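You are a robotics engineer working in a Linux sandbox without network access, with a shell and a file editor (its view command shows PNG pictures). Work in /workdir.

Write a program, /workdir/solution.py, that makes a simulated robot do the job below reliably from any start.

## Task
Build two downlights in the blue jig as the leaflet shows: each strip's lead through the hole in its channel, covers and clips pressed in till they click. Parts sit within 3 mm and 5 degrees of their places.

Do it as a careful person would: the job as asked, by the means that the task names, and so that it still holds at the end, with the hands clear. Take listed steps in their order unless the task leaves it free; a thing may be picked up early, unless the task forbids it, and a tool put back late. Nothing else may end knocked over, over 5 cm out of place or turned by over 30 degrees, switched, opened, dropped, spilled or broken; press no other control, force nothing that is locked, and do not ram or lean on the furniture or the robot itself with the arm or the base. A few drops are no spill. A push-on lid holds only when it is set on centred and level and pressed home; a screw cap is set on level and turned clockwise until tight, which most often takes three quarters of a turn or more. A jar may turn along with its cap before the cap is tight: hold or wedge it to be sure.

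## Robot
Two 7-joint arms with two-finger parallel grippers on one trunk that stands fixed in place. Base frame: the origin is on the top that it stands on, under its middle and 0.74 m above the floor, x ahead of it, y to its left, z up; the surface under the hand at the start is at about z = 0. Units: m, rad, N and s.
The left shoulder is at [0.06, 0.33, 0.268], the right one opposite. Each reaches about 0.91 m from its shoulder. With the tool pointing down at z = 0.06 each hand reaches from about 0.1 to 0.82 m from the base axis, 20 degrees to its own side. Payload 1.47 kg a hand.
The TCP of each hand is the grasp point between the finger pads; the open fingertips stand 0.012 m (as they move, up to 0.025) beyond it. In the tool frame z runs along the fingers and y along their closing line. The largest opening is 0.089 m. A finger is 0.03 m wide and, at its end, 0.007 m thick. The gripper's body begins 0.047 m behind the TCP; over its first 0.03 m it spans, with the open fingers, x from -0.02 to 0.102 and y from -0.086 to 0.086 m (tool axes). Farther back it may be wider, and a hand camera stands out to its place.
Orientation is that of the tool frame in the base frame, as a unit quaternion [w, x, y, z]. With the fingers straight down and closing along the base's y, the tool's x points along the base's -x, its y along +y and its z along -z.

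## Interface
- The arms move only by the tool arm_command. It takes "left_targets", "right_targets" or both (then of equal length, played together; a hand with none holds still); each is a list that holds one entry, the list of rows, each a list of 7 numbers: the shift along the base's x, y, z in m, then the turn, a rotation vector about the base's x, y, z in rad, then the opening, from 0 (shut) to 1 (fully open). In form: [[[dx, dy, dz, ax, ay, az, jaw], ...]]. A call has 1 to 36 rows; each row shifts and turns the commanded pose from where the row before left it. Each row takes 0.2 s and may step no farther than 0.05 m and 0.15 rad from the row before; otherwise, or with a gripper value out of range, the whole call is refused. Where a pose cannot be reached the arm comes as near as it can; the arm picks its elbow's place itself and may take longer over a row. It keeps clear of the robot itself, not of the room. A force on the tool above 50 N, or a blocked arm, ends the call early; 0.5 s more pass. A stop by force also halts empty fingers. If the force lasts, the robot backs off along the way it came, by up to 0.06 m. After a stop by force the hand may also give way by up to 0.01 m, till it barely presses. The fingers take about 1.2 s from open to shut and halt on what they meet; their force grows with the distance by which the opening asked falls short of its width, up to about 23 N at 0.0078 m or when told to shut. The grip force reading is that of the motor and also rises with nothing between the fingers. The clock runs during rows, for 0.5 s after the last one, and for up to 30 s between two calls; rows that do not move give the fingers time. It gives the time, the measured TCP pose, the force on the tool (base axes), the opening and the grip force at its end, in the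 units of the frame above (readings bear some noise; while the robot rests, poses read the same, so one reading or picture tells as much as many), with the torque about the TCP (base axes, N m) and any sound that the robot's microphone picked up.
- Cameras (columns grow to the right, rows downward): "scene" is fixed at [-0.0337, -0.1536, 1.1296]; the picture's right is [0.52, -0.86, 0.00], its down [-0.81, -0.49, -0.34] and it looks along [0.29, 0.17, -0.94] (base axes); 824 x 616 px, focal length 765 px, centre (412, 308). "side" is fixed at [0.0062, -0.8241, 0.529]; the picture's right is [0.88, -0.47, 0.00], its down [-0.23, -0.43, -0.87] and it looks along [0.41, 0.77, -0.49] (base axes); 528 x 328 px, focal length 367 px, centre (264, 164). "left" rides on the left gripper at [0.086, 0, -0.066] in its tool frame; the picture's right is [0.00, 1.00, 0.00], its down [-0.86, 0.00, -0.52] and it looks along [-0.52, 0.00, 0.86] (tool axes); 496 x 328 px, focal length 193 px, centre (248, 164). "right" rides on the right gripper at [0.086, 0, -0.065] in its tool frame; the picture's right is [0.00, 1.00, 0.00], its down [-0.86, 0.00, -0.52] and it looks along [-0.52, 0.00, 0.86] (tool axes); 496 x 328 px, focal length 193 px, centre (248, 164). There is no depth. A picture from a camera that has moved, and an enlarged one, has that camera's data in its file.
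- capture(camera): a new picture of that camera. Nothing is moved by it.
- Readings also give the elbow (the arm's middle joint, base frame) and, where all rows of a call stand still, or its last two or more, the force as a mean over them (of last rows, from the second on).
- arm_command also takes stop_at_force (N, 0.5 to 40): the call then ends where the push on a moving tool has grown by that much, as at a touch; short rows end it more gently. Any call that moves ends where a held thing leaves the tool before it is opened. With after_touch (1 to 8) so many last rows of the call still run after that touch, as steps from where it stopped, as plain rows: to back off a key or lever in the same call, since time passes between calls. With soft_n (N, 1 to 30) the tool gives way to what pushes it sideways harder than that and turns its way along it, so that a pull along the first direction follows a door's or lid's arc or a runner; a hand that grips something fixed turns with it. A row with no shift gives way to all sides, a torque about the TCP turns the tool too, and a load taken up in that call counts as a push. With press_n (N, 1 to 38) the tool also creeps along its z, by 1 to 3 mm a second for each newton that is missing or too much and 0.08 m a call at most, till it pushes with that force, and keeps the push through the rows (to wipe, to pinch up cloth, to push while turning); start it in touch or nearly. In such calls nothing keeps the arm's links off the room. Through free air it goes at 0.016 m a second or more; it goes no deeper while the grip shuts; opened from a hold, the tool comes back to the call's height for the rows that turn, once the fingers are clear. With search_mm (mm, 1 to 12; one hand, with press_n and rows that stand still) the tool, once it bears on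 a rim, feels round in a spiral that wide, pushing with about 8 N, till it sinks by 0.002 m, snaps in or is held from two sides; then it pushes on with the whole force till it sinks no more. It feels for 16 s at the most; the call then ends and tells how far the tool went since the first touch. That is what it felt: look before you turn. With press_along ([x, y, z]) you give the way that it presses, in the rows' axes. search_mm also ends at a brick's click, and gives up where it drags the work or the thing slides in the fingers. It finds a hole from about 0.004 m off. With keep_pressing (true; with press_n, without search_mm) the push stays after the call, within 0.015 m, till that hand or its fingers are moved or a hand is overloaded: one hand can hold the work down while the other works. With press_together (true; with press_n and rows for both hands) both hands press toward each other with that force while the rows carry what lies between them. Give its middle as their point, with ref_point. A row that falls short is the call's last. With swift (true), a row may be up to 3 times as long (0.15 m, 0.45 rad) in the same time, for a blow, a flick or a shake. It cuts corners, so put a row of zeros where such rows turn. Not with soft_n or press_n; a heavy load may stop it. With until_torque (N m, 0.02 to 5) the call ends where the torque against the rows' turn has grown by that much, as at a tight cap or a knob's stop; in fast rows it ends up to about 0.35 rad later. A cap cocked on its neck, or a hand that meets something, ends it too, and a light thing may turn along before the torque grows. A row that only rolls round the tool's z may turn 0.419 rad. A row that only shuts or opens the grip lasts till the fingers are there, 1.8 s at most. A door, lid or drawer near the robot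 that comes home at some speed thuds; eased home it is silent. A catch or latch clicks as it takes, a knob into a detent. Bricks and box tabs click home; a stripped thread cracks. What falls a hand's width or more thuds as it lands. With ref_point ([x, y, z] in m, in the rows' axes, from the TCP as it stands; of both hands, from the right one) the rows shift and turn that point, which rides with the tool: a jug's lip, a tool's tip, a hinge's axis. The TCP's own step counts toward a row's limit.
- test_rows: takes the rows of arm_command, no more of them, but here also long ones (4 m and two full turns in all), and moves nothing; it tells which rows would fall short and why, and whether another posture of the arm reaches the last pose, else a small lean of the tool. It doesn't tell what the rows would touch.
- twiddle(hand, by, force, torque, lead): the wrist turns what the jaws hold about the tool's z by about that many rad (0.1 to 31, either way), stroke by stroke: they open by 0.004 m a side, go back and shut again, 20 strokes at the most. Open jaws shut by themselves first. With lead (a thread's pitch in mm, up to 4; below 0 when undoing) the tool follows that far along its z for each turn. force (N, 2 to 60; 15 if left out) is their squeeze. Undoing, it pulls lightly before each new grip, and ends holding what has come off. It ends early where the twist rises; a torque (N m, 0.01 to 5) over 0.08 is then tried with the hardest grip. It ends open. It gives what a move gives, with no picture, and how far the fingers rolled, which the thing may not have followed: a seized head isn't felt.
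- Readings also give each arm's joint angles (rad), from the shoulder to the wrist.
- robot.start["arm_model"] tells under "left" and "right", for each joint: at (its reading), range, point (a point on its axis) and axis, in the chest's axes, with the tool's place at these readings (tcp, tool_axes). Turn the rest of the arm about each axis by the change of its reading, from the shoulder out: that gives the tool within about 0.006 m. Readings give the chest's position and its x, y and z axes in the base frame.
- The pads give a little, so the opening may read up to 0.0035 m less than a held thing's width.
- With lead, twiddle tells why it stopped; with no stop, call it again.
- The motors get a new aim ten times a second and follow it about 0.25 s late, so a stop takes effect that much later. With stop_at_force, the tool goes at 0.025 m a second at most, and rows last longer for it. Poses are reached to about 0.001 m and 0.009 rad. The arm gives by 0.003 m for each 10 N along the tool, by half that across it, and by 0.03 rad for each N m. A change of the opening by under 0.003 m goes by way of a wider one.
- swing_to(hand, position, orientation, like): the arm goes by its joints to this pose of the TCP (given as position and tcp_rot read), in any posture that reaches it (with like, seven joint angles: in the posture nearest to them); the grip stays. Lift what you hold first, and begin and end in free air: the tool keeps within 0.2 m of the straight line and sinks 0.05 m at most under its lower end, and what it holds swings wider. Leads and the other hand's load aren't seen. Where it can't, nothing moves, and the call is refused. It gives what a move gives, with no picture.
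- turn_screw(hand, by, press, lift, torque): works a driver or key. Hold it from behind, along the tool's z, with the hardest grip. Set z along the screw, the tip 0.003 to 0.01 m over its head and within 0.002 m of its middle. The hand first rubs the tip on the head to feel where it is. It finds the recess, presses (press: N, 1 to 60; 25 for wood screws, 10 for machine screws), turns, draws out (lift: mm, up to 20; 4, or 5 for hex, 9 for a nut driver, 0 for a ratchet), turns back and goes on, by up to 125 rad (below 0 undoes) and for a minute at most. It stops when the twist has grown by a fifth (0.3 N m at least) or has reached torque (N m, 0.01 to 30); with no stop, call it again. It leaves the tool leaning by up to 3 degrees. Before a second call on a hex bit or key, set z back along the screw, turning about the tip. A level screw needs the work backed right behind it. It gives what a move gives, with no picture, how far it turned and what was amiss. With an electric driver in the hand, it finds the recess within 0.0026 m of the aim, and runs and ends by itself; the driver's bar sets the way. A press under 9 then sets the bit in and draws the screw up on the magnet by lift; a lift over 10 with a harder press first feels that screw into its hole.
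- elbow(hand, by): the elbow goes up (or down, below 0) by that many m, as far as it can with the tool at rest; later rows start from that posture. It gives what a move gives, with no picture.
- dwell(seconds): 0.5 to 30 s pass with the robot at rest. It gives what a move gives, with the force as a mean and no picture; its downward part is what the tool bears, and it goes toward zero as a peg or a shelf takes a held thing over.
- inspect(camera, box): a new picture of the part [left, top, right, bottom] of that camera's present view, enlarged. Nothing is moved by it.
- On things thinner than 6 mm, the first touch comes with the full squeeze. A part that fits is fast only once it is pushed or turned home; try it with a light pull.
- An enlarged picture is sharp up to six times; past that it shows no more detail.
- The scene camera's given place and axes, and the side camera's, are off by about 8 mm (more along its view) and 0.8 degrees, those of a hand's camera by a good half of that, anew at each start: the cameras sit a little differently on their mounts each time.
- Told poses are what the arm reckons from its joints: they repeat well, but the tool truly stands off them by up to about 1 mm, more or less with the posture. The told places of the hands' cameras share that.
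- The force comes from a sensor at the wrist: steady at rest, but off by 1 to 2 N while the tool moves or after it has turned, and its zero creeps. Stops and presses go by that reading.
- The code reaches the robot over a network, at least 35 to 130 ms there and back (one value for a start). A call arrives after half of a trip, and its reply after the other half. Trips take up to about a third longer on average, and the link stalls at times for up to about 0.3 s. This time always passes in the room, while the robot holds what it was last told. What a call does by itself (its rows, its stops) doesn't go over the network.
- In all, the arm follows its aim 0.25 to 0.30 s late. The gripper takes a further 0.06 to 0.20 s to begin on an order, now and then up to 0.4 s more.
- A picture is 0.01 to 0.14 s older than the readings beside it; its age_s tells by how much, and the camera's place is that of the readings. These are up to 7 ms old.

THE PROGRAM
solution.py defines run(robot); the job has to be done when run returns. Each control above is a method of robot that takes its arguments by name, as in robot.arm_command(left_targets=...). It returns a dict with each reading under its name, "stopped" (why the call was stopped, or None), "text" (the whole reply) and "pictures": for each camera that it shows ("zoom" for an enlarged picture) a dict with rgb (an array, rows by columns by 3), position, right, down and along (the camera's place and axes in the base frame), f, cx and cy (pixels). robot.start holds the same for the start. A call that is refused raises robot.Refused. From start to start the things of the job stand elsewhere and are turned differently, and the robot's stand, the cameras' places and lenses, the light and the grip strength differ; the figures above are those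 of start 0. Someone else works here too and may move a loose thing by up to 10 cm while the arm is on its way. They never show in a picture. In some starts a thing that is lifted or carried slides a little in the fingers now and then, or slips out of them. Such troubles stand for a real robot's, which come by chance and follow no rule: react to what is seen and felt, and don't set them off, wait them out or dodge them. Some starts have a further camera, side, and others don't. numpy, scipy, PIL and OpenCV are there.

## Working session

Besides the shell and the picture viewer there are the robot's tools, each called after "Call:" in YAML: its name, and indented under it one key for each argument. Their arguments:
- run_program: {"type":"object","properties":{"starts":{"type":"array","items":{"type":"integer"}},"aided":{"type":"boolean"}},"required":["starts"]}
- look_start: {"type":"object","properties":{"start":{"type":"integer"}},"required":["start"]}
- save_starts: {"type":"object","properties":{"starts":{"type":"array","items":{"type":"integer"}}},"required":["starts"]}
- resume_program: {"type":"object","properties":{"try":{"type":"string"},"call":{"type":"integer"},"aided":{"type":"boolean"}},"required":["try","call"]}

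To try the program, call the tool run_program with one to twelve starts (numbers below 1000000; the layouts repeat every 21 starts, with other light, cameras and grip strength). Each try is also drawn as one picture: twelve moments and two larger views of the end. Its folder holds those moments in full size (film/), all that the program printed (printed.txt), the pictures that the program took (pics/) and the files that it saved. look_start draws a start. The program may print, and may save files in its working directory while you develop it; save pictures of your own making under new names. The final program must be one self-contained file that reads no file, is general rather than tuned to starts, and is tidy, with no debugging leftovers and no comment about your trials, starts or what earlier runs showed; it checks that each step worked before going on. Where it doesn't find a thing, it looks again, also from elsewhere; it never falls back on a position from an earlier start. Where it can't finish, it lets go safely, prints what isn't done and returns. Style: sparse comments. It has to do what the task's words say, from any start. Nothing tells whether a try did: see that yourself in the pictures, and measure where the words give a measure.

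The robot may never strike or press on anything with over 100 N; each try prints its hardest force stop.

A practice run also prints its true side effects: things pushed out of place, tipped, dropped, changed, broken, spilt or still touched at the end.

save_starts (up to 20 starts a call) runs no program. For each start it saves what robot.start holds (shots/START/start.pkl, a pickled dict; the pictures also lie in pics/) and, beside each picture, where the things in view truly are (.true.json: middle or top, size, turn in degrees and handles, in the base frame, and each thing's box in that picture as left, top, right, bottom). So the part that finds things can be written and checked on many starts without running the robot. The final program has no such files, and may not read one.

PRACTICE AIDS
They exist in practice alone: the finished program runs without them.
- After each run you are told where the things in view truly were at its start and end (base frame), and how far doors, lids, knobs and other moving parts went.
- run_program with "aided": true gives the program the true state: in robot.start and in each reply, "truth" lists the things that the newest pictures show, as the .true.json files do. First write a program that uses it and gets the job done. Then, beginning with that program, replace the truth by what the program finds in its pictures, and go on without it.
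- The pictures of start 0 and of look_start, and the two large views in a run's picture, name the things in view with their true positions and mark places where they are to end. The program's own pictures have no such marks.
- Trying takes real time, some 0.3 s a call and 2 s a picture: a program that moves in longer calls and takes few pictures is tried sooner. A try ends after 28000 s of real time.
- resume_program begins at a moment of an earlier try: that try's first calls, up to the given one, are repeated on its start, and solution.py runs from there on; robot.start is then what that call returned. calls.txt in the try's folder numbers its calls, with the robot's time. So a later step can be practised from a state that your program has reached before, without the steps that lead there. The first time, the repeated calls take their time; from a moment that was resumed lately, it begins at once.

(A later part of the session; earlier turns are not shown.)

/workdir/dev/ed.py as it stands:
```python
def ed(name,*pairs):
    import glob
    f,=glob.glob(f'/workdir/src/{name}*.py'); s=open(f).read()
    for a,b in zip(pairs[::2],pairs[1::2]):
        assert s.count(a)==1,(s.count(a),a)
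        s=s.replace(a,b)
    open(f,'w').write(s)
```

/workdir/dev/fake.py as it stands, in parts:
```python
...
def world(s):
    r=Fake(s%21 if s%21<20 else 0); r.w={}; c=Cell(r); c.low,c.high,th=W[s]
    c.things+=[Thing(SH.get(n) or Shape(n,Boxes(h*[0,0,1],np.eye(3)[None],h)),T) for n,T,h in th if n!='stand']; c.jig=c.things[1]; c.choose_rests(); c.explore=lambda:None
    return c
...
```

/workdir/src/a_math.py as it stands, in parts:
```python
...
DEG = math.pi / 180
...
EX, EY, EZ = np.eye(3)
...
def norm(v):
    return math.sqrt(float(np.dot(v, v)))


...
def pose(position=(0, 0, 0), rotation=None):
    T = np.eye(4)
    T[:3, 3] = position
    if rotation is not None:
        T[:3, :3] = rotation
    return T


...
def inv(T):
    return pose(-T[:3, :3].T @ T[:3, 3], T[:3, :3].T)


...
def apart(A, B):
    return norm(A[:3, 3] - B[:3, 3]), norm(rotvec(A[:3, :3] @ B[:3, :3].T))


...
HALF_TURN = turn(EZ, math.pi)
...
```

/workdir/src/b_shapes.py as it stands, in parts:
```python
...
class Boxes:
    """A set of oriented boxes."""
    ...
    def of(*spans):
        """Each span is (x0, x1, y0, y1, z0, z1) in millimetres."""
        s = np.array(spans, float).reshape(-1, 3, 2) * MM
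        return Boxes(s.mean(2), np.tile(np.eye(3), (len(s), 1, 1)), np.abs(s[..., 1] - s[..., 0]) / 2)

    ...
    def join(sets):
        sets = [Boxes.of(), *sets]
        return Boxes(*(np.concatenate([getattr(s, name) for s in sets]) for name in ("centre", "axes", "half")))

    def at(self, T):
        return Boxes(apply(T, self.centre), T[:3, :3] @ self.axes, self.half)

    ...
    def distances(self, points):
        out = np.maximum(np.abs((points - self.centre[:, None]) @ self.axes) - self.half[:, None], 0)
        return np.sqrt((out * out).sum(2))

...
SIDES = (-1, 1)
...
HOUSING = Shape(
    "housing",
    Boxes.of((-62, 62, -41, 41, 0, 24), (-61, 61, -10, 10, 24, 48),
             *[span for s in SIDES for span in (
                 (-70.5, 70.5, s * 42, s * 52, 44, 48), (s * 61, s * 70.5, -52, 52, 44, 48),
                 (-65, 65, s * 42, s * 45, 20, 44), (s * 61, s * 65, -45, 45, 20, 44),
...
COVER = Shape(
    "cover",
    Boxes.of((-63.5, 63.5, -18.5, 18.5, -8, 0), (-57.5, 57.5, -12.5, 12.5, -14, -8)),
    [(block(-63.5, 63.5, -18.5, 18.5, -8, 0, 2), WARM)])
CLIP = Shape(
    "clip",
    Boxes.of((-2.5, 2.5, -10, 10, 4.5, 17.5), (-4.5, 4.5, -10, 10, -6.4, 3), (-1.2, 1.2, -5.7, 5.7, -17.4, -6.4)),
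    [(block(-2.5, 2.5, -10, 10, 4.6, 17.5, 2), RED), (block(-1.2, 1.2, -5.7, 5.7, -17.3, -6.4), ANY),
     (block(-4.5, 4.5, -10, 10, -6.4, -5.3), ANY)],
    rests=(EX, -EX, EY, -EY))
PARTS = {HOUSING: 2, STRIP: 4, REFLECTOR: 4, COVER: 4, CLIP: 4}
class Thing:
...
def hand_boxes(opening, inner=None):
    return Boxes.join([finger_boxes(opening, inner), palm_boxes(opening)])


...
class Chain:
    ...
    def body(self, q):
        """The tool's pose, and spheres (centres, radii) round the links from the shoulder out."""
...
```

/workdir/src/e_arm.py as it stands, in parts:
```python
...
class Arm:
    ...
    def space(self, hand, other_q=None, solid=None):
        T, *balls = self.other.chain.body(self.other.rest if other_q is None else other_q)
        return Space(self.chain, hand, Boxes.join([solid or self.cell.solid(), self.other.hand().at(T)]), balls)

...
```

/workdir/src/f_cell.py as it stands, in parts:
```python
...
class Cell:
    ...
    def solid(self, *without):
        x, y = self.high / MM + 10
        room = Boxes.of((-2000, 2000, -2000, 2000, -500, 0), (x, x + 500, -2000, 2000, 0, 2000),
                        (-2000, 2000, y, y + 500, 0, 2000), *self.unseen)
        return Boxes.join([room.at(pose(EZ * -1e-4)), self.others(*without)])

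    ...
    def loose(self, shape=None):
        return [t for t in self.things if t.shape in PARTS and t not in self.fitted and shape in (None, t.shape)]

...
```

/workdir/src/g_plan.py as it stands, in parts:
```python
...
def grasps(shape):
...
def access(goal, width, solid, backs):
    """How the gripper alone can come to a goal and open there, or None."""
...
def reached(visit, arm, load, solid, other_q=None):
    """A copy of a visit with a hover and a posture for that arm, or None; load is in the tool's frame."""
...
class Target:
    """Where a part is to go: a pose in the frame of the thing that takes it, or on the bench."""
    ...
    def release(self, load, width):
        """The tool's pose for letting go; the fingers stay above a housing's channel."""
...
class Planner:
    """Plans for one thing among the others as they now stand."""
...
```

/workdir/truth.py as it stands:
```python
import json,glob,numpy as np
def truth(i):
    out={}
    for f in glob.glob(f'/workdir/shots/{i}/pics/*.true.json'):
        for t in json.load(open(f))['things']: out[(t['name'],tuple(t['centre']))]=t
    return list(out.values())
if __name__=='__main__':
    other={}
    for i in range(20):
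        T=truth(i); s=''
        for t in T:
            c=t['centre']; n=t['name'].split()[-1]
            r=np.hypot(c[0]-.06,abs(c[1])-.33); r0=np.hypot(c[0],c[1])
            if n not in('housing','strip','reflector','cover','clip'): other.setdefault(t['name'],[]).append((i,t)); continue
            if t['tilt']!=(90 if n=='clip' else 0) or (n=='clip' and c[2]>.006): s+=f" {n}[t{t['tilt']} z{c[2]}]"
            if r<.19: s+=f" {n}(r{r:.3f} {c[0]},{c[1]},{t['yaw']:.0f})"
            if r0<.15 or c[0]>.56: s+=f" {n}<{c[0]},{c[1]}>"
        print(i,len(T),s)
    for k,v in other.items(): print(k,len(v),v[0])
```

```bash
cd /workdir && cat src/g_plan.py src/h_job.py dev/fake.py dev/lib.py dev/ed.py
```

```text
# ---------------------------------------------------------------- choosing grasps

class Grasp:
    """The tool's pose in a part's frame. Only a firm grasp is used to fit the part."""

    def __init__(self, tool, width, cost, firm):
        self.tool, self.width, self.cost, self.firm = tool, width, cost, firm


def grasp_family(shape, closing, approach, width, tips, tilts, cost=0.0, firm_below=0.0, per_degree=0.06):
    """Grasps across width mm. Each tip is (x, y, z, cost): where the fingers' end, or its leading corner, comes."""
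    family, width = {}, width * MM
    for (*tip, dear), tilt, twin, flip in itertools.product(tips, tilts, (pose(), HALF_TURN), (pose(), HALF_TURN)):
        frame = pose(np.array(tip) * MM, np.column_stack([cross(closing, approach), closing, approach]))
        tool = twin @ frame @ turn(EY, tilt * DEG) @ pose((np.sign(tilt) * 0.016, 0, -fingertip(width))) @ flip
        total = cost + dear + per_degree * abs(tilt)
        if hand_boxes(width + MM).at(tool).gap(shape.boxes) > 0:
            family[tuple(np.round(tool, 5).flat)] = Grasp(tool, width, total, total < firm_below)
    return list(family.values())


@functools.lru_cache
def grasps(shape):
    def along(y, z, places=(0, 15, 30, 45)):
        return [(x, y, z, 0.05 * x) for x in places] + [(-x, y, z, 0.05 * x) for x in places]

    tilts, few = (0, 12, -12, 25, -25, 40, -40, 55, -55), (0, 25, -25)
    families = {
        HOUSING: [(EY, -EZ, 20, along(0, 37, (0, 15, 25)), tilts, 0, 2),
                  (EY, EZ, 82, along(0, 16, (0, 30)), few, 2),
                  (EZ, -EY, 48, along(20, 24, (0, 45)), few, 2)],
        STRIP: [(EY, -EZ, 15, along(0, -6), (0,), 0, 2),
                (EY, -EZ, 15, along(0, -9), tilts[1:], 0, 2),
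                (EZ, -EY, 1.6, along(-3, -0.8, (24, 36, 50)), tilts[:7], 1),
                (EX, -EY, 7, [(0, -1, z, 0) for z in (-21, -27, -34, -42)], (0,), 4),
                (EX, -EY, 7, [(0, -1.5, -34, 0)], (-45, -25, 25, 45), 4),
                (EY, EZ, 5, [(0, 0, -28, 0)], few, 4)],
        REFLECTOR: [(EY, -EZ, 31, along(0, -6), (0,), 0, 2),
                    (EY, -EZ, 31, along(0, -10), tilts[1:], 0.3, 2),
                    (EY, EZ, 31, along(0, -2), few, 2),
                    (EZ, -EY, 21, along(-10, -10.5), few, 2)],
        COVER: [(EY, -EZ, 37, along(0, -6.5), tilts[:3], 0, 2),
                (EY, -EZ, 37, along(0, -12), tilts[3:], 1),
                (EY, EZ, 37, along(0, -1.5), few, 2),
                (EZ, -EY, 14, along(-5, -7), few, 2)],
        CLIP: [(EY, -EX, 20, [(-3.2, 0, z, 0.1 * abs(z - 8)) for z in (4, 8, 12)], (-20, -30, -40, -50), 0, 9, 0),
               (EY, -EZ, 20, [(x, 0, z, 0.1 * z) for x in (0, 10) for z in (0, 7)], (0,), 0, 9),
               (EY, -EZ, 20, [(x, 0, 0, 0) for x in (-4, 0, 4)], (15, 30), 0, 9, 0.01),
               (EY, -EX, 20, [(x, 0, z, 0.05 * abs(z - 5) + 0.3 * (x + 3)) for x in (-3, -1) for z in (-13, -4, 5, 15, 24)],
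                (0,), 1),
               (EY, -EX, 20, [(-3.2, 0, z, 0) for z in (-2, 5, 11)], (-10, 10, 25, 45), 1.5, 0, 0.02),
               (EY, EZ, 20, [(0, 0, 10, 0)], (0, 25), 2),
               (EX, -EY, 9, [(0, y, z, 0.1 * y) for y in (-3, 3) for z in (-13, -1, 10)], few, 2.5),
               (EX, -EY, 5, [(0, y, 21, 0.1 * y) for y in (-3, 3)], (0,), 3),
               (EZ, -EX, 35, [(-3, y, 0, 0.05 * abs(y)) for y in (-10, 0, 10)], (0,), 4),
               (EZ, -EY, 35, [(x, -2, 0, 0.05 * abs(x)) for x in (-10, 0, 10)], (0, 25, -25, 45, -45), 4)]}
    return [grasp for family in families[shape] for grasp in grasp_family(shape, *family)]


class Visit:
    """A straight way of an arm from a hover to a goal, where it grips or lets go, and back."""

    def __init__(self, goal, back, opening, cost):
        self.goal, self.back, self.opening, self.cost = goal, back, opening, cost
        self.arm = self.grasp = self.hover = self.q = self.target = None

    def before(self, distance):
        return pose(self.back * distance) @ self.goal


def access(goal, width, solid, backs):
    """How the gripper alone can come to a goal and open there, or None."""
    solid = solid.near(goal[:3, 3], 0.26)
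    if hand_boxes(width).at(goal).gap(solid, 0.002) < 0.6 * MM:
        return None
    for (spare, outside, cost), back in itertools.product(((7, 3, 0), (4.5, 2, 0.3), (3, 1, 1), (1.8, 0, 3)), backs):
        widest = width + 2 * (spare + outside) * MM
        hand = Boxes.join([finger_boxes(widest, width), palm_boxes(widest).grown(3 * MM)]).at(goal)
        if hand.swept(back * 0.06).gap(solid, 0.002) > 0.6 * MM:
            tight = finger_boxes(width).at(raised(goal, 0.003)).gap(solid, 0.003)
            return Visit(goal, back, width + 2 * spare * MM, cost + 0.5 * (3 - tight / MM))
    return None


def reached(visit, arm, load, solid, other_q=None):
    """A copy of a visit with a hover and a posture for that arm, or None; load is in the tool's frame."""
    hand = Boxes.join([hand_boxes(visit.opening), load])
    space = arm.space(hand, other_q, solid)
    high = max(0.06, 0.115 - hand.at(visit.goal).lowest())
    clear = (visit.before(d) for d in (high, 0.05, high + 0.03) if hand.at(visit.before(d)).gap(space.solid) > 0.012)
    for hover in itertools.islice(clear, 2):
        q = space.posture(hover, visit.goal)
        if q is not None:
            visit = copy.copy(visit)
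            visit.arm, visit.hover, visit.q = arm, hover, q
            visit.cost += 0.1 * abs(q[6]) + 0.4 * abs(q[2]) + 0.2 * abs(q[4]) + 2 * max(1.1 - q[3], q[3] - 2.8, 0)
            return visit
    return None


def cheapest(options, work_out, limit=math.inf):
    """The cheapest visit that work_out makes of (least cost, *arguments) options, or None."""
    best = None
    for least, *arguments in sorted(options, key=lambda option: option[0]):
        if least > limit - 0.05:
            break
        visit = work_out(*arguments)
        if visit and visit.cost + least < limit:
            best, limit = visit, visit.cost + least
            best.cost = limit
    return best


class Target:
    """Where a part is to go: a pose in the frame of the thing that takes it, or on the bench."""

    def __init__(self, base, seat, cost=0.0):
        self.base, self.seat, self.cost = base, seat, cost

    @property
    def T(self):
        return self.base.T @ self.seat if self.base else self.seat

    def release(self, load, width):
        """The tool's pose for letting go; the fingers stay above a housing's channel."""
        goal = self.T @ inv(load.T)
        if self.base and self.base.shape is HOUSING:
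            rim = 0.0205 if load.shape is CLIP else 0.048
            short = rim + MM - finger_boxes(width).at(inv(self.base.T) @ goal).lowest()
            return raised(goal, np.clip(short, 0, {STRIP: 0.033, REFLECTOR: 0.013}.get(load.shape, 0.003)))
        return goal


class Planner:
    """Plans for one thing among the others as they now stand."""

    def __init__(self, cell, thing, extra=Boxes.of()):
        self.cell, self.thing, self.shape = cell, thing, thing.shape
        self.solid = Boxes.join([cell.solid(thing), extra])

    def put(self, arm, held, width, targets):
        """The visit that sets the part, held at that pose in the tool's frame, on one of the targets."""
        load = Thing(self.shape, held)

        def work_out(target, goal):
            visit = access(goal, width, self.solid, [EZ])
            if visit:
                visit.target = target
                return reached(visit, arm, load.boxes, self.solid)
            return None

        options = []
        for target, twin in itertools.product(targets, (pose(), HALF_TURN)):
            target = Target(target.base, target.seat @ twin, target.cost)
            if (target.T @ inv(held))[2, 2] < -0.25:
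                options.append((target.cost, target, target.release(load, width)))
        options = sorted(options, key=lambda option: option[0])[:48]
        return next(filter(None, (cheapest(options[i:i + 4], work_out) for i in range(0, len(options), 4))), None)

    def pick(self, usable, firm=False, limit=math.inf, arms=None):
        """The cheapest visit that takes the part up with a grasp that is usable for that arm."""
        usable = functools.lru_cache(None)(usable)

        @functools.lru_cache(None)
        def way_in(grasp, lean):
            tip = pose(EZ * (fingertip(grasp.width) - 0.004))
            goal = self.thing.T @ grasp.tool @ tip @ turn(EX, lean * DEG) @ inv(tip)
            if goal[2, 2] > -0.4 or abs(goal[2, 1]) > 0.65:
                return None
            upward = unit(EZ - goal[2, 1] * goal[:3, 1])
            return access(goal, grasp.width + abs(lean) * 0.15 * MM, self.solid, [upward, -goal[:3, 2]])

        def work_out(arm, grasp, lean):
            visit = way_in(grasp, lean)
            visit = visit and reached(visit, arm, self.shape.boxes.at(inv(grasp.tool)), self.solid)
            if visit and usable(arm, grasp):
                visit.grasp = grasp
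                return visit
            return None

        return cheapest([(grasp.cost + 0.15 * abs(lean) + self.cell.shunned(arm, self.thing.T @ grasp.tool),
                          arm, grasp, lean) for grasp in grasps(self.shape) if grasp.firm or not firm
                         for lean in (0, 8, -8, 16, -16) for arm in arms or self.cell.arms], work_out, limit)

    def move(self, targets, firm=False, limit=math.inf):
        """A pick after which the same hand can set the part on one of the targets."""
        return self.pick(lambda arm, grasp: self.put(arm, inv(grasp.tool), grasp.width, targets), firm, limit)

    def meeting(self, giver, held, width, targets):
        """The visits of giver and taker for passing the part to a grasp that suits one of the targets."""
        taker, first = giver.other, inv(held)
        leaving = hand_boxes(width + 0.012, width).at(first).swept(first[:3, 2] * -0.06)
        fitting = (grasp for grasp in sorted(grasps(self.shape), key=lambda grasp: grasp.cost)
                   if grasp.firm and hand_boxes(grasp.width + 0.014, grasp.width).at(grasp.tool)
                   .swept(grasp.tool[:3, 2] * -0.06).gap(leaving) > 0.003
                   and self.put(taker, inv(grasp.tool), grasp.width, targets))
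        for grasp in itertools.islice(fitting, 4):
            facing = pose(rotation=aligning(unit(first[:3, 2] - grasp.tool[:3, 2]), EY * -giver.side))
            turns = [turn(EZ, yaw * DEG) @ turn(EX, dip * DEG) @ turn(EY, roll * DEG) @ facing
                     for yaw in (0, 30, -30) for dip in (0, 20, -20) for roll in range(0, 360, 30)]
            turns.sort(key=lambda R: sum((R @ tool)[2, 2] - 0.3 * (R @ tool)[2, 0] for tool in (first, grasp.tool)))
            for height, R in itertools.product((0.17, 0.24), turns[:10]):
                T = pose((0.3, 0, height)) @ R
                give = reached(Visit(T @ first, -(T @ first)[:3, 2], width + 0.012, 0),
                               giver, self.shape.boxes.at(held), self.solid)
                if not give or hand_boxes(width).at(give.goal).gap(self.solid) < 0.015:
                    continue
                goal = T @ grasp.tool
                take = access(goal, grasp.width, self.solid, [-goal[:3, 2]])
                take = take and reached(take, taker, Boxes.of(), self.solid, giver.chain.solve(give.goal, give.q))
                if take:
                    take.grasp = grasp
                    return give, take
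        return None

    def free_places(self):
        """Targets on the clear bench, where the part rests, or falls from its edge to rest, the right way up."""
        cell = self.cell
        spots = np.array(list(itertools.product(np.arange(0.12, cell.high[0] - 0.12, 0.02),
                                                np.arange(cell.low[1] + 0.12, cell.high[1] - 0.16, 0.02), [0.01])))
        room = self.solid.only(self.solid.centre[:, 2] > 0).distances(spots).min(0)
        stretch = np.min([np.linalg.norm((spots - arm.chain.shoulder)[:, :2], axis=1) for arm in cell.arms], 0)
        costs = (60 * np.maximum(self.shape.radius + 0.06 - room, 0) + 60 * np.maximum(np.abs(stretch - 0.37) - 0.1, 0)
                 + 2 * np.linalg.norm(spots - self.thing.position, axis=1))
        rest = turn(EY, 90 * DEG) if self.shape is CLIP else pose()
        rolls = (0,) if self.shape in (HOUSING, STRIP) else (0, 30, -30, 55, -55)
        targets = []
        for _ in range(5):
            best = costs.argmin()
            for yaw, roll in itertools.product(range(0, 360 if self.shape is CLIP else 180, 45), rolls):
                T = flat(*spots[best], yaw * DEG) @ turn(EX, roll * DEG) @ rest
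                T = raised(T, -self.shape.boxes.at(T).lowest())
                if self.shape.boxes.at(raised(T, 0.01)).gap(self.solid) > 0.009 and room[best] > 0.04:
                    targets.append(Target(None, T, costs[best] + 0.03 * abs(roll)))
            costs[np.linalg.norm(spots - spots[best], axis=1) < 0.1] = math.inf
        return targets

    def parking(self):
        """Targets for setting the part aside: for a strip the rack's free slots, else the clear bench."""
        slots = [Target(rack, pose((0, y * MM, 0.0536))) for rack in self.cell.things for y in (-72, 72, -24, 24)
                 if rack.shape is RACK and self.shape is STRIP]
        slots = [slot for slot in slots
                 if STRIP.boxes.at(slot.T).gap(self.cell.others(self.thing, slot.base)) > 0.008]
        return slots + [Target(None, place.seat, place.cost + 5) for place in self.free_places()]


# ---------------------------------------------------------------- the job

SEATS = {HOUSING: (0, 65, 30), STRIP: (0, 26, 25.6), REFLECTOR: (0, 26, 47), COVER: (0, 26, 56), CLIP: (82, 0, 26.4)}
# How far above its seat a part is still clear of what takes it.
CLEAR_ABOVE = {HOUSING: 0.018, STRIP: 0.046, REFLECTOR: 0.028, COVER: 0.012, CLIP: 0.017}
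IN_HAND = spread((10, 1, 10), (2, 15, 2))
ON_JIG = spread((20, 20, 0.3), (0.1, 0.1, 20))
TOUCH, PRESS = 4, 28


class Fitter:
    """Does the steps of the leaflet."""

    def __init__(self, cell):
        self.cell = cell
        self.open_seats = {}

    def take(self, thing, visit):
        """Grips a thing, after looking at it from the hover and again from close above."""
        arm, grasp, cell = visit.arm, visit.grasp, self.cell
        tool = inv(thing.T) @ visit.goal
        depth = (thing.boxes.corners() @ visit.back).max() - (finger_boxes(grasp.width).at(visit.goal).corners()
                                                              @ visit.back).min()
        arm.swing(visit.q, visit.hover)
        arm.grip(visit.opening)
        pictures = []
        for reach in (0.007, 0.003):
            pictures.append(arm.close_up(thing.boxes.corners()))
            fit = settle(thing.shape, thing.T, pictures[-1:], cell.others(thing), reach, 0.15 * MM)
            DEBUG("take", thing, fit, pictures[-1])
            if fit.belief < 0.6:
                raise Setback(f"the {thing.shape.name} is not where it was seen")
            thing.T, visit.goal = fit.T, fit.T @ tool
            if hand_boxes(visit.opening, grasp.width).at(visit.goal).gap(cell.solid(thing)) < -0.5 * MM:
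                raise Setback(f"no room for the fingers at the {thing.shape.name}")
            arm.glide(visit.before(depth + 0.012))
        arm.glide(visit.goal, 0.005, 0, stop_at_force=TOUCH)
        if apart(arm.pose, visit.goal)[0] > 0.0025:
            cell.failures.append((arm, thing.T @ grasp.tool))
            raise Setback(f"the fingers did not get to the {thing.shape.name}")
        arm.grip(0)
        if not -0.004 < arm.opening - grasp.width < 0.003:
            cell.failures.append((arm, thing.T @ grasp.tool))
            arm.grip(visit.opening)
            raise Setback(f"the fingers did not shut on the {thing.shape.name}")
        arm.load, arm.width = Thing(thing.shape, inv(grasp.tool)), grasp.width

    def check_load(self, arm, picture):
        load = arm.load
        T = arm.pose @ load.T
        fit = fit_pose(load.shape, T, [picture], IN_HAND, 0.003, slack=0.15 * MM, axes=arm.pose[:3, :3])
        if fit.belief < 0.75:
            slid = (arm.pose @ pose((x, 0, z)) @ load.T for x, z in ((0, 0), (0, 0.005), (0.006, 0), (-0.006, 0)))
            fit = max([fit] + [fit_pose(load.shape, guess, [picture], IN_HAND, 0.008, slack=0.15 * MM,
                                        axes=arm.pose[:3, :3]) for guess in slid], key=lambda fit: fit.belief)
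        DEBUG("load", Thing(load.shape, T), fit, picture, arm.pose)
        if arm.opening < arm.width - 0.006 or (fit.belief < 0.3 and arm.opening < 0.004):
            arm.load = None
            raise Setback(f"the {load.shape.name} slipped out of the fingers")
        if fit.belief > 0.5:
            load.T = inv(arm.pose) @ fit.T

    def pick_up(self, thing, visit):
        arm = visit.arm
        arm.other.park()
        self.take(thing, visit)
        self.cell.things.remove(thing)
        arm.glide(visit.before(0.015), 0.005, 0)
        arm.glide(visit.hover)
        self.check_load(arm, arm.close_up(arm.load.boxes.at(arm.pose).corners()))

    def hand_over(self, giver, thing, targets):
        visits = Planner(self.cell, thing).meeting(giver, giver.load.T, giver.width, targets)
        if not visits:
            raise Setback(f"no way to pass the {thing.shape.name} to the other hand")
        give, take = visits
        giver.swing(give.q, give.hover)
        giver.glide(give.goal)
        self.check_load(giver, giver.close_up(giver.load.boxes.at(giver.pose).corners()))
        thing.T = giver.pose @ giver.load.T
        take.goal = thing.T @ take.grasp.tool
        self.take(thing, take)
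        giver.grip(give.opening)
        giver.load = None
        giver.glide(give.hover, 0.01, 0)
        giver.park()
        self.check_load(take.arm, take.arm.close_up(thing.boxes.corners()))
        return take.arm

    def refit(self, base, picture, screen=Boxes.of()):
        """Measures the jig, the rack or a housing with the camera of the hand that is to work on it."""
        others = Boxes.join([self.cell.others(base).grown(1.5 * MM), screen])
        fit = fit_pose(base.shape, base.T, [picture], ON_JIG if base.shape is HOUSING else STANDING, 0.003, others,
                       0.15 * MM)
        DEBUG("base", base, fit, picture)
        if fit.support > 0.6:
            base.T = fit.T

    def set_down(self, arm, thing, targets):
        """Sets the held thing on one of the targets; returns that target and whether a click was heard."""
        visit = Planner(self.cell, thing).put(arm, arm.load.T, arm.width, targets)
        if not visit:
            raise Setback(f"no way to set the {thing.shape.name} down")
        target, load, shape = visit.target, arm.load, thing.shape
        arm.swing(visit.q, visit.hover)
        for _ in range(2):
            held = load.boxes.at(arm.pose)
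            region = [held.corners(), shape.boxes.at(target.T).corners()]
            if target.base and target.base.shape is HOUSING:
                region.append(target.base.boxes.corners())
            picture = arm.close_up(np.vstack(region))
            self.check_load(arm, picture)
            if target.base:
                self.refit(target.base, picture, load.boxes.at(arm.pose).grown(2 * MM))
            visit.goal = target.release(load, arm.width)
            short = (visit.goal @ load.T - target.T)[2, 3]
            arm.glide(visit.before(max(CLEAR_ABOVE[shape] - short, 0.005)))
        arm.glide(visit.before(-0.001 if short < 0.001 else 0), 0.003, 0, stop_at_force=TOUCH)
        DEBUG("touch", (arm.pose @ load.T - target.T)[:3, 3] / MM, short / MM)
        clicked = "click" in self.cell.state["text"]
        if shape in (COVER, CLIP) and target.base:
            clicked |= "click" in arm.glide(visit.before(-0.009), 0.001, 0, stop_at_force=20)["text"]
            DEBUG("pushed", (arm.pose @ load.T - target.T)[:3, 3] / MM, clicked)
        arm.grip(visit.opening)
        arm.load, thing.T = None, target.T
        self.cell.things.append(thing)
        arm.glide(visit.hover)
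        picture = arm.close_up(thing.boxes.corners())
        fit = fit_pose(shape, thing.T, [picture], LOOSE, 0.003, self.cell.others(thing), 0.15 * MM)
        DEBUG("placed", thing, fit, picture, target.T)
        return target, clicked

    def set_aside(self, thing, keep_clear=Boxes.of()):
        """Moves a thing to where it rests the right way up with room round it."""
        planner = Planner(self.cell, thing)
        targets = [target for target in planner.parking() if thing.shape.boxes.at(target.T).gap(keep_clear) > 0.015]
        visit = planner.move(targets)
        if visit:
            self.pick_up(thing, visit)
            self.set_down(visit.arm, thing, targets)
            return True
        return self.pass_on(thing, targets)

    def pass_on(self, thing, targets):
        planner = Planner(self.cell, thing)
        visit = planner.pick(lambda arm, grasp: planner.meeting(arm, inv(grasp.tool), grasp.width, targets))
        if visit:
            self.pick_up(thing, visit)
            self.set_down(self.hand_over(visit.arm, thing, targets), thing, targets)
        return bool(visit)

    def clear_jig(self):
        """Sets aside one thing that is in the housings' way, or that they would shut in; tells if there was one."""
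        cell = self.cell
        nests = Boxes.join(HOUSING.boxes.at(seat.T) for seat in self.open_seats[HOUSING]).swept(EZ * 0.05)
        for thing in sorted(cell.loose(), key=lambda thing: -thing.position[2]):
            gap = thing.boxes.gap(nests, 0.06)
            if thing.shape is not HOUSING and gap < 0.06:
                if gap < 0.006 or not Planner(cell, thing, nests.only(nests.centre[:, 2] < 0.085)).pick(
                        lambda arm, grasp: True, limit=4):
                    self.at_hand = thing
                    if self.set_aside(thing, nests):
                        return True
        return False

    def advance(self, shape):
        """Does the next thing toward fitting a part of that shape."""
        cell, seats = self.cell, self.open_seats[shape]
        if shape is HOUSING and self.clear_jig():
            return
        best = None
        for thing in cell.loose(shape):
            visit = Planner(cell, thing).move(seats, True, best[1].cost if best else 6)
            best = (thing, visit) if visit else best
        if best:
            thing, visit = best
            self.at_hand = thing
            DEBUG("plan", thing, visit)
            self.pick_up(thing, visit)
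            self.set_down(visit.arm, thing, seats)
        else:
            for thing in cell.loose(shape):
                self.at_hand = thing
                if shape is STRIP and tilt_of(thing.T) > 40 * DEG and self.pass_on(thing, seats):
                    break
                if self.set_aside(thing):
                    return
            else:
                raise Setback(f"no {shape.name} can be taken")
        cell.fitted.append(thing)
        seats.remove(min(seats, key=lambda seat: apart(seat.T, thing.T)[0]))

    def recover(self):
        for arm in self.cell.arms:
            arm.glide(raised(arm.pose, max(0.12 - arm.hand().at(arm.pose).lowest(), 0)), 0.01)
        self.cell.look_round(self.at_hand.position)
        if self.cell.missing():
            self.cell.look_everywhere()

    def build(self):
        cell = self.cell
        cell.explore()
        DEBUG("explored", cell)
        for shape in PARTS:
            bases = [cell.jig] if shape is HOUSING else [thing for thing in cell.fitted if thing.shape is HOUSING]
            self.open_seats[shape] = [Target(base, pose(np.array(SEATS[shape]) * [s, s, 1] * MM))
                                      for base in bases for s in SIDES]
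            for _ in range(12):
                if not self.open_seats[shape]:
                    break
                try:
                    self.advance(shape)
                except Setback as setback:
                    DEBUG("SETBACK", setback)
                    self.recover()


def run(robot):
    cell = Cell(robot)
    Fitter(cell).build()
    for arm in cell.arms:
        arm.park()
# kinematic stand-in for planner checks
exec(open('/workdir/dev/lib.py').read())
class Fake:
    class Refused(Exception): pass
    def __init__(s,i):
        s.start=START(i); s.s=dict(s.start,text='click'); s.ch={h:Chain(s.start,h) for h in HANDS}; s.swings=0
    def set(s,h,q):
        T=s.ch[h].forward(q)[0]; s.s=dict(s.s,**{h+'_position':T[:3,3],h+'_tcp_rot':to_quaternion(T[:3,:3]),h+'_joint angles':q}); return s.s
    def swing_to(s,hand,position,orientation,like): s.swings+=1; return s.set(hand,np.array(like))
    def dwell(s,seconds): return s.s
    def arm_command(s,**k):
        h='left' if 'left_targets' in k else 'right'; R=np.array(k[h+'_targets'][0]); q=np.array(s.s[h+'_joint angles']); T=s.ch[h].forward(q)[0]; d=R.sum(0)
        q2=s.ch[h].solve(pose(T[:3,3]+d[:3],rot(d[3:6])@T[:3,:3]),q)
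        if q2 is None: print('   ROW FAIL',q); q2=q
        s.s[h+'_gripper_width']=R[-1,6]*FULL_OPENING or s.w[h]
        return s.set(h,q2)
class FF:
    def __init__(s,T): s.T=T; s.support=s.belief=1; s.count=99
def fit_pose(shape,guess,*a,**k): return FF(guess)
settle=fit_pose
Arm.close_up=lambda *a,**k:None
_take=Fitter.take
def take(self,thing,visit):
    self.cell.robot.w[visit.arm.name]=visit.grasp.width
    OUT.append(f"{thing.shape.name[:2]}{visit.arm.name[0].upper()}{visit.cost:.1f}"+('' if visit.grasp.firm else f'w{visit.grasp.width*1000:.0f}')); _take(self,thing,visit)
Fitter.take=take
_sd=Fitter.set_down
def sd(self,*a):
    r=_sd(self,*a); t=a[1]; z=t.T[2,3]
    if z<.0545 and not(t.shape is HOUSING and z>.02): OUT[-1]+='>aside'
    return r
Fitter.set_down=sd
def DEBUG(*a):
    if a[0]=='SETBACK': OUT.append(str(a[1])); raise KeyboardInterrupt
W=pickle.load(open('/workdir/dev/worlds.pkl','rb')); SH={s.name:s for s in (JIG,RACK,HOLDER,LEAFLET,*PARTS)}
def world(s):
    r=Fake(s%21 if s%21<20 else 0); r.w={}; c=Cell(r); c.low,c.high,th=W[s]
    c.things+=[Thing(SH.get(n) or Shape(n,Boxes(h*[0,0,1],np.eye(3)[None],h)),T) for n,T,h in th if n!='stand']; c.jig=c.things[1]; c.choose_rests(); c.explore=lambda:None
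    return c
if __name__=='__main__':
  for s in list(map(int,sys.argv[1:])) or W:
    OUT=[]; c=world(s); t0=time.time()
    try: Fitter(c).build()
    except KeyboardInterrupt: pass
    print(s%21,round(time.time()-t0),'s',c.robot.swings,' '.join(OUT),flush=True)
import glob,pickle,sys,time
sys.path.insert(0,'/workdir')
for _f in sorted(glob.glob('/workdir/src/*.py')): exec(compile(open(_f).read(),_f,'exec'))
from mont import mont
from truth import truth
np.set_printoptions(precision=4,suppress=True,linewidth=170,legacy="1.25")
def START(i): return pickle.load(open(f'/workdir/shots/{i}/start.pkl','rb'))
def DATA(s): return pickle.load(open(f'/workdir/runs/005_start{s}/data.pkl','rb'))
S5=[21,23,25,26,27,28,30,32,33,36,37,38]
def screen(d): return Boxes.join([palm_boxes(.089),finger_boxes(.089)]).at(d['tool'])
def stitched(s):
    CAL=pickle.load(open('/workdir/dev/cal5.pkl','rb'))[s]; D=[d for d in DATA(s) if d['tag']=='survey']; out=[]
    for i in range(0,len(D),4):
        t=[d['shot'] for d in D[i:i+4]]
        sh=dict(t[0],rgb=np.vstack([np.hstack([t[0]['rgb'],t[1]['rgb']]),np.hstack([t[2]['rgb'],t[3]['rgb']])]))
        p=Picture(sh,CAL[D[i]['hand']],screen(D[i])); p.d=D[i]; out.append(p)
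    return out,CAL['jigleft']
def DEBUG(*a): pass
def draw(p,things,box=False):
    im=np.clip(p.rgb,0,255).astype('u1')[...,::-1].copy()
    for t in things:
        if box or not t.shape.outlines:
            for c in t.boxes.corners().reshape(-1,8,3):
                if (p.local(c)[:,2]>0.01).all():
                    u=(p.project(c)*16).astype(int)
                    for i in range(8):
                        for k in (1,2,4):
                            if not i&k: cv2.line(im,tuple(u[i].tolist()),tuple(u[i|k].tolist()),(0,255,255),1,cv2.LINE_AA,4)
        else:
            for u in p.project(outline_points(t.shape,t.T,p,p.screen)[0]): cv2.circle(im,(int(u[0]*16),int(u[1]*16)),10,(255,0,255),-1,cv2.LINE_AA,4)
    return im
def centre(t): c=t.shape.corners; return apply(t.T,(c.min(0)+c.max(0))/2)
def alltruth(s):
    T={}
    for d in DATA(s):
        for t in d['truth'] or []: T[(t['name'],tuple(np.round(t['centre'],2)))]=t
    return list(T.values())
def crop(p,pts,things=(),w=480,border=15,box=False):
    q=p.around(np.array(pts),border); lo=(p.middle-q.middle).round().astype(int); k=w/max(q.size)
    q.rgb=cv2.resize(p.rgb[lo[1]:lo[1]+q.size[1],lo[0]:lo[0]+q.size[0]],None,fx=k,fy=k,interpolation=cv2.INTER_CUBIC); q.f=p.f*k; q.middle=(q.middle+.5)*k-.5; q.size=np.array(q.rgb.shape[1::-1])
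    return draw(q,things,box)
def ed(name,*pairs):
    import glob
    f,=glob.glob(f'/workdir/src/{name}*.py'); s=open(f).read()
    for a,b in zip(pairs[::2],pairs[1::2]):
        assert s.count(a)==1,(s.count(a),a)
        s=s.replace(a,b)
    open(f,'w').write(s)
```

```bash
cd /workdir && cat > /tmp/e.py <<'E'
import sys; sys.path.insert(0,'dev')
from ed import ed
ed('f_',"self.things, self.fitted, self.unseen, self.jig = [self.stand], [], [], None","self.things, self.fitted, self.unseen, self.failures, self.jig = [self.stand], [], [], [], None",
"    def inside(self, point):",'''    def shunned(self, arm, T):
        """An added cost for grasps like those that have failed."""
        return sum(1.5 + (arm is culprit) for culprit, failed in self.failures
                   if np.less(apart(T, failed), (0.012, 10 * DEG)).all())

    def inside(self, point):''')
ed('e_',"self.jaw, self.load, self.rest = self.opening, None, self.q","self.jaw, self.load, self.width, self.rest = self.opening, None, 0.0, self.q")
ed('h_',"        self.open_seats = {}\n","        self.open_seats, self.at_hand = {}, None\n")
E
python3 /tmp/e.py; timeout 550 python3 dev/fake.py 2>&1 | tail -40 | cut -c1-400
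```

```text
0 140 s 0 no housing can be taken
2 207 s 0 no housing can be taken
4 156 s 0 no housing can be taken
```

View /workdir/start0/pics/000_scene.png

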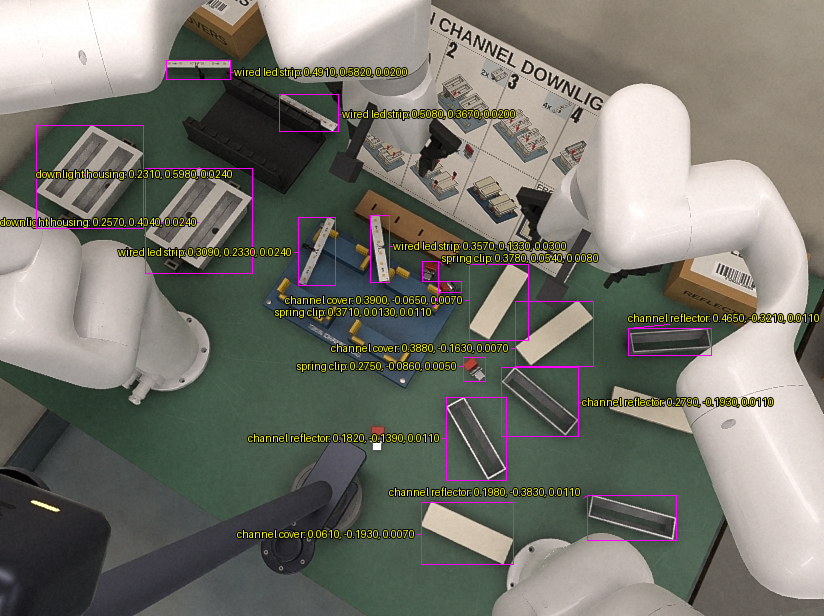

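```bash
cd /workdir && cat > /tmp/t.py <<'E'
import sys; sys.argv=['x']
__name__='x'
exec(open('/workdir/dev/fake.py').read())
c=world(23)
print(c.low,c.high,[a.rest for a in c.arms])
for sh in PARTS: print(sh.name,len(grasps(sh)),sum(g.firm for g in grasps(sh)))
t=c.loose(HOUSING)[0]; print(t.T)
P=Planner(c,t); g=sorted(grasps(HOUSING),key=lambda g:g.cost)[0]; print(g.tool,g.cost)
v=access(t.T@g.tool,g.width,P.solid,[EZ]); print(v and vars(v))
a=c.arms[0]; sp=a.space(hand_boxes(.05))
def parts(self,q):
        T, centres, radii = self.chain.body(q)
        hand = self.hand.at(T)
        links, own = self.solid.distances(centres) - radii, hand.distances(centres[:11]) - radii[:11]
        between = np.linalg.norm(centres[9:, None] - centres[:3], axis=2) - radii[9:, None] - radii[:3]
        across = np.linalg.norm(centres[:, None] - self.balls[0], axis=2) - radii[:, None] - self.balls[1]
        print(links[self.apart_from_foot, 3:].min() - 0.02, links[7:].min() - 0.008, own.min() - 0.005,
                between.min(), across.min() - 0.02, (hand.distances(self.balls[0]) - self.balls[1]).min() - 0.015)
parts(sp,a.q)
E
python3 /tmp/t.py 2>&1 | tail -40
```

```text
[-0.056 -0.6  ] [0.74  0.636] [array([-0.7854, -0.6   ,  0.    ,  2.2   ,  0.    ,  1.54  ,  0.    ]), array([-0.7854, -0.6   ,  0.    ,  2.2   ,  0.    ,  1.54  ,  0.    ])]
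housing 142 34
strip 332 26
reflector 250 26
cover 250 22
clip 330 84
[[ 0.6766 -0.7364  0.0001  0.3145]
 [ 0.7364  0.6766  0.      0.4715]
 [-0.0001  0.      1.      0.    ]
 [ 0.      0.      0.      1.    ]]
[[-1.      0.      0.      0.    ]
 [ 0.      1.      0.      0.    ]
 [ 0.      0.     -1.      0.0621]
 [ 0.      0.      0.      1.    ]] 0.0
{'goal': array([[-0.6766, -0.7364, -0.0001,  0.3145],
       [-0.7364,  0.6766, -0.    ,  0.4715],
       [ 0.0001,  0.    , -1.    ,  0.0621],
       [ 0.    ,  0.    ,  0.    ,  1.    ]]), 'back': array([0., 0., 1.]), 'opening': 0.034, 'cost': 0.0, 'arm': None, 'grasp': None, 'hover': None, 'q': None, 'target': None}
0.18554040785857248 -0.024099999999999976 0.11550285093030298 0.2235134252096368 0.3162665539108737 0.24491310380829034
```

```bash
cd /workdir && sed -i 's/links\[7:\].min()/links[:, 7:].min()/' src/e_arm.py && timeout 560 python3 dev/fake.py 2>&1 | tail -40 | cut -c1-400
```

```text
0 33 s 101 stR0.0>aside stL3.6w2 stR0.7>aside clL0.7>aside hoL0.1 hoL0.5 stR0.1 stL0.1 stL0.2 stL3.6w15>aside stL0.0 reL0.1 reR0.1 reL0.2 reR0.9 coL0.1 coR0.1 coR0.1 coR1.0 clL0.2>aside clR1.6>aside clL0.0>aside clL0.1>aside clL0.3>aside clL0.0>aside clL0.1>aside clL0.1>aside clL0.0>aside clL0.1>aside clL0.1>aside clL0.0>aside
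2 23 s 89 stL0.0>aside clL2.3w20>aside hoL0.0 hoR0.1 stL0.0 stL0.0 stL0.1 stL0.1 reL0.0 reR0.1 reR0.1 reR0.5 coR0.0 coR0.0 coR0.1 coR2.1 clL0.3 clR3.1w20>aside clL0.9>aside clL0.2>aside clR0.3>aside clL0.2>aside clR0.3>aside clL0.2>aside clR0.3>aside clL0.2>aside clR0.3>aside clL0.2>aside
   ROW FAIL [ 1.6019 -0.0445  0.0418  2.9229 -1.3523  1.0839  2.8435]
4 19 s 81 stR0.0>aside clR2.2w20>aside hoL0.0 hoL0.1 stL0.0 stL0.1 stL0.1 stL0.8 reL0.0 reL0.1 reR0.8 reL0.8 coR0.0 coR0.0 coR0.1 coR2.5 clL3.5w20>aside clL0.6 clL1.1w20>aside clL0.1>aside clL0.5>aside clL0.1>aside clL0.1>aside clL0.1>aside clL0.1>aside clL0.1>aside clL0.1>aside clL0.1>aside
   ROW FAIL [ 1.6011 -0.0419  0.0417  2.9211 -1.3533  1.0837  2.8442]
5 16 s 77 stL0.1>aside clL8.7w35>aside hoL0.1 hoL0.6 stL0.0 stL0.0 stL0.0 stL4.0w7 stR0.7 reL0.1 reL0.1 reR0.4 reL1.5 coR0.0 coR0.0 coR0.1 coL0.1 clL0.9 clL0.3>aside clL0.1>aside clL3.8w20>aside clL0.0>aside clL0.2>aside clL0.0>aside clL0.0>aside clL0.2>aside clL0.0>aside clL0.0>aside clL0.2>aside
6 31 s 100 stR0.0>aside clL4.9w20>aside clR2.4w20>aside hoL0.1 hoL0.3 stL0.0 stL0.0 stR0.0 stL2.6 reR0.8 reR0.8 reL0.9 reR1.0 coL0.0 coR0.0 coR0.0 coR0.1 clL0.2 clL0.0>aside clR4.7w35 clL0.3>aside clL0.0>aside clL0.2>aside clR0.1>aside clL0.1>aside clL0.1>aside clR0.0>aside clL0.1>aside clL0.1>aside clR0.0>aside
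7 4 s 16 coR0.1>aside clL1.3>aside hoL0.1 hoL0.1 stL0.0 stL0.0 stL0.1 no strip can be taken
9 28 s 88 stL0.0>aside clR1.8w20>aside hoL0.1 hoL0.6 stL0.0 stL0.1 stL1.2 stL4.0w7 stR0.7 reL0.1 reR0.1 reL0.6 reR0.8 coR0.0 coR0.1 coR0.1 coR1.0 clR0.3>aside clL0.6>aside clL0.8>aside clR0.0>aside clL0.0>aside clL0.1>aside clL0.1>aside clR0.0>aside clL0.0>aside clL0.1>aside clL0.0>aside clR0.0>aside
   ROW FAIL [ 1.3725 -0.1361  0.2891  3.0239 -1.3321  1.0495  2.8516]
11 33 s 87 stR0.0>aside hoL0.2 hoR0.9 stL0.0 stR0.1 stL0.9 stL2.6w2 stR0.9 reR0.0 reL0.1 reR0.4 reR0.9 coR0.0 coR0.0 coR0.0 coR0.0 clL0.3 clL0.3>aside clL1.5w20>aside clL1.8w20>aside clL0.2>aside clL0.8>aside clR0.0>aside clL0.2>aside clL0.8>aside clR0.0>aside clL0.2>aside clL0.8>aside
   ROW FAIL [-0.5389 -0.9709  0.0826  2.9142  0.0737  1.1977 -1.4363]
   ROW FAIL [-0.5389 -0.9709  0.0826  2.9142  0.0737  1.1977 -1.4363]
12 12 s 71 stR0.1>aside stR0.1>aside clR4.6w35>aside hoL0.4 hoL0.7 stL0.0 stL0.0 stR0.1 stL0.1 reR0.5 reR1.0 reR2.8 reR4.2 coR0.0 coR0.0 coR0.1 coR0.1 clR0.8 clR1.0w20>aside clL1.2w20>aside clL0.0>aside clL0.1>aside clL0.0>aside clL0.1>aside clL0.0>aside clL0.1>aside clL0.0>aside clL0.1>aside clL0.0>aside
15 39 s 81 stR0.1>aside stL4.2w2 stR0.7>aside clL1.9>aside hoL0.0 hoL0.0 stR0.0 stL0.1 stL0.1 stL0.1 reL0.1 reR0.1 reR0.8 reR0.9 coR0.0 coR0.0 coR0.1 coR0.1 clR0.4 clL0.9 clL0.3>aside clL1.8w20>aside clL0.1>aside clL0.8>aside clL0.1>aside clL0.8>aside clL0.1>aside clL0.8>aside clL0.1>aside clL0.8>aside
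16 26 s 83 hoL0.0 hoL0.6 stL0.1 stL1.1 stL1.2 stL2.5w2 stR0.7 reL0.1 reR0.9 reR1.0 reR1.6 coR0.0 coR0.0 coR0.1 coR0.1 clL0.2 clR1.9>aside clL0.3>aside clL0.0>aside clL0.2>aside clR0.0>aside clL0.2>aside clR0.0>aside clL0.2>aside clR0.0>aside clL0.2>aside clR0.0>aside
17 5 s 27 clR10.0w35>aside clR1.8w20>aside clL7.3w35>aside clL7.3w35>aside clL7.3w35>aside clL7.3w35>aside clL7.3w35>aside clL7.3w35>aside clL7.3w35>aside clL7.3w35>aside clL7.3w35>aside clL7.3w35>aside
```

```bash
cd /workdir && cat > /tmp/t.py <<'E'
import sys; sys.argv=['x']
__name__='x'
exec(open('/workdir/dev/fake.py').read())
for s in (23,21):
  c=world(s)
  print(c.jig.position)
  c.things=[t for t in c.things if t.shape not in PARTS or t.shape is CLIP]
  t=c.loose(CLIP)[0]; c.things=[x for x in c.things if x.shape is not CLIP]
  H=[Thing(HOUSING,c.jig.T@pose((0,s*.065,.03))) for s in SIDES]; c.things+=H+[Thing(COVER,h.T@pose((0,s*.026,.056))) for h in H for s in SIDES]
  P=Planner(c,t)
  for g in grasps(CLIP):
    if g.firm and g.tool[0,2]<=1e-6:
      o=''
      for h in H:
        for s in SIDES:
          for tw in (pose(),HALF_TURN):
            tg=Target(h,pose((s*.082,0,.0264))@tw); goal=tg.release(Thing(CLIP,inv(g.tool)),g.width)
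            v=access(goal,g.width,P.solid,[EZ])
            o+='--' if not v else ''.join(a.name[0] if reached(v,a,Boxes.of(),P.solid) else '.' for a in c.arms)
          o+=' '
      print(np.round(g.tool[:3,3]*1000,1),round(math.degrees(math.atan2(-g.tool[0,2],-g.tool[2,2]))),round(g.tool[1,1]),round(g.cost,1),o)
E
python3 /tmp/t.py 2>&1 | head -50
```

```text
[0.3288 0.0208 0.    ]
[25.9  0.  -2.5] 70 1 0.4 ---- ---- ---- ---- 
[25.9  0.  -2.5] 70 -1 0.4 ---- ---- ---- ---- 
[26.5  0.   2.7] 60 1 0.4 ---- ---- ---- ---- 
[26.5  0.   2.7] 60 -1 0.4 ---- ---- ---- ---- 
[26.3  0.   7.9] 50 1 0.4 ---- ..-- --lr ..-- 
[26.3  0.   7.9] 50 -1 0.4 ---- ---- --lr ---- 
[25.2  0.  12.9] 40 1 0.4 --lr lr-- --lr lr-- 
[25.2  0.  12.9] 40 -1 0.4 ---- ---- --lr ---- 
[25.9  0.   1.5] 70 1 0.0 ---- ---- ---- ---- 
[25.9  0.   1.5] 70 -1 0.0 ---- ---- ---- ---- 
[26.5  0.   6.7] 60 1 0.0 ---- ..-- --.. ..-- 
[26.5  0.   6.7] 60 -1 0.0 ---- ---- ---- ---- 
[26.3  0.  11.9] 50 1 0.0 ---- ..-- --lr ..-- 
[26.3  0.  11.9] 50 -1 0.0 ---- ---- --lr ---- 
[25.2  0.  16.9] 40 1 0.0 --lr lr-- --lr lr-- 
[25.2  0.  16.9] 40 -1 0.0 ---- ---- --lr ---- 
[25.9  0.   5.5] 70 1 0.4 ---- ---- ---- ---- 
[25.9  0.   5.5] 70 -1 0.4 ---- ---- ---- ---- 
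[26.5  0.  10.7] 60 1 0.4 ---- ..-- --.. ..-- 
[26.5  0.  10.7] 60 -1 0.4 ---- ---- ---- ---- 
[26.3  0.  15.9] 50 1 0.4 ---- ..-- --lr ..-- 
[26.3  0.  15.9] 50 -1 0.4 ---- ---- --lr ---- 
[25.2  0.  20.9] 40 1 0.4 --lr lr-- --lr lr-- 
[25.2  0.  20.9] 40 -1 0.4 ---- ---- --lr ---- 
[ 0.   0.  25.1] 0 1 0.0 ---- ---- ---- ---- 
[ 0.   0.  25.1] 0 -1 0.0 ---- ---- ---- ---- 
[ 0.   0.  32.1] 0 1 0.7 ---- ---- ---- ---- 
[ 0.   0.  32.1] 0 -1 0.7 ---- ---- ---- ---- 
[10.   0.  25.1] 0 1 0.0 --lr lr-- --lr lr-- 
[10.   0.  25.1] 0 -1 0.0 --lr lr-- --lr lr-- 
[-10.    0.   25.1] 0 -1 0.0 lr-- --lr lr-- --lr 
[-10.    0.   25.1] 0 1 0.0 lr-- --lr lr-- --lr 
[10.   0.  32.1] 0 1 0.7 --lr lr-- --lr lr-- 
[10.   0.  32.1] 0 -1 0.7 --lr lr-- --lr lr-- 
[-10.    0.   32.1] 0 -1 0.7 lr-- --lr lr-- --lr 
[-10.    0.   32.1] 0 1 0.7 lr-- --lr lr-- --lr 
[-13.    0.   28.4] 15 1 0.1 lr-- --lr lr-- --lr 
[-13.    0.   28.4] 15 -1 0.1 lr-- --lr lr-- --lr 
[-5.3  0.  29.7] 30 1 0.3 lr-- --lr lr-- --lr 
[-5.3  0.  29.7] 30 -1 0.3 ---- ---- ---- ---- 
[-9.   0.  28.4] 15 1 0.1 lr-- --lr lr-- --lr 
[-9.   0.  28.4] 15 -1 0.1 lr-- --lr lr-- --lr 
[-1.3  0.  29.7] 30 1 0.3 ---- ---- ---- ---- 
[-1.3  0.  29.7] 30 -1 0.3 ---- ---- ---- ---- 
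[-5.   0.  28.4] 15 1 0.1 lr-- --lr lr-- --lr 
[-5.   0.  28.4] 15 -1 0.1 lr-- --lr lr-- --lr 
[ 2.7  0.  29.7] 30 1 0.3 ---- ---- ---- ---- 
[ 2.7  0.  29.7] 30 -1 0.3 ---- ---- ---- ---- 
[0.2787 0.1194 0.    ]
```

```bash
cd /workdir && df -h . | tail -1; du -sh runs/* | tail -5; ls runs/005_start21/pics | head -5; head -c 1500 runs/004_start1/calls.txt; echo; tail -c 1800 runs/004_start1/printed.txt
```

```text
/dev/vda        252G  2.2G   80G   3% /
45M	runs/005_start32
45M	runs/005_start33
46M	runs/005_start36
45M	runs/005_start37
45M	runs/005_start38
000_left.json
000_left.png
000_right.json
000_right.png
000_scene.json
1 3.3 s swing_to
2 6.9 s swing_to
3 10.1 s swing_to
4 11.3 s arm_command
5 11.3 s inspect
6 13.8 s swing_to
7 15.0 s arm_command
8 15.1 s inspect
9 17.0 s swing_to
10 18.2 s arm_command
11 18.2 s inspect
12 18.3 s inspect
13 19.5 s swing_to
14 20.7 s arm_command
15 20.8 s inspect
16 20.9 s inspect
17 23.5 s swing_to
18 24.7 s arm_command
19 24.8 s inspect
20 27.0 s swing_to
21 28.2 s arm_command
22 28.3 s inspect
23 30.2 s swing_to
24 31.4 s arm_command
25 31.5 s inspect
26 34.2 s swing_to
27 35.4 s arm_command
28 35.5 s inspect
29 37.7 s swing_to
30 38.9 s arm_command
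31 39.0 s capture
32 39.1 s inspect
33 40.6 s swing_to
34 41.8 s arm_command
35 41.9 s capture
36 42.0 s inspect
37 45.6 s swing_to
38 46.8 s arm_command
39 46.9 s capture
40 47.0 s inspect
41 48.5 s swing_to
42 49.8 s arm_command
43 49.8 s capture
44 49.9 s inspect
45 52.7 s swing_to
46 53.9 s arm_command
47 54.0 s capture
48 54.1 s inspect
49 58.3 s swing_to
50 59.5 s arm_command
51 59.6 s capture
52 59.7 s inspect
53 63.3 s swing_to
54 64.5 s arm_command
55 64.5 s capture
56 64.6 s inspect
57 66.6 s swing_to
58 68.2 s arm_command
59 70.0 s arm_command
60 71.6 s arm_command
61 72.7 s arm_command
62 72.8 s inspect
63 74.8 s swing_to
64 77.0 s swing_to
65 78.2 s arm_command
66 78.3 s capture
67 78.4 s inspect
68 78.5 s inspect
69 81.1 s swing_to
70 82.3 s arm_command
71 82.3 s capture
72 82.4 s inspect
73 82.5 s inspect
74 84.7 s swing_to
75 87.3 s swing_to
76 89.1 s arm_command
77 90.7 s arm_command
78 93.1 s 
REAL 232.14862847328186
```

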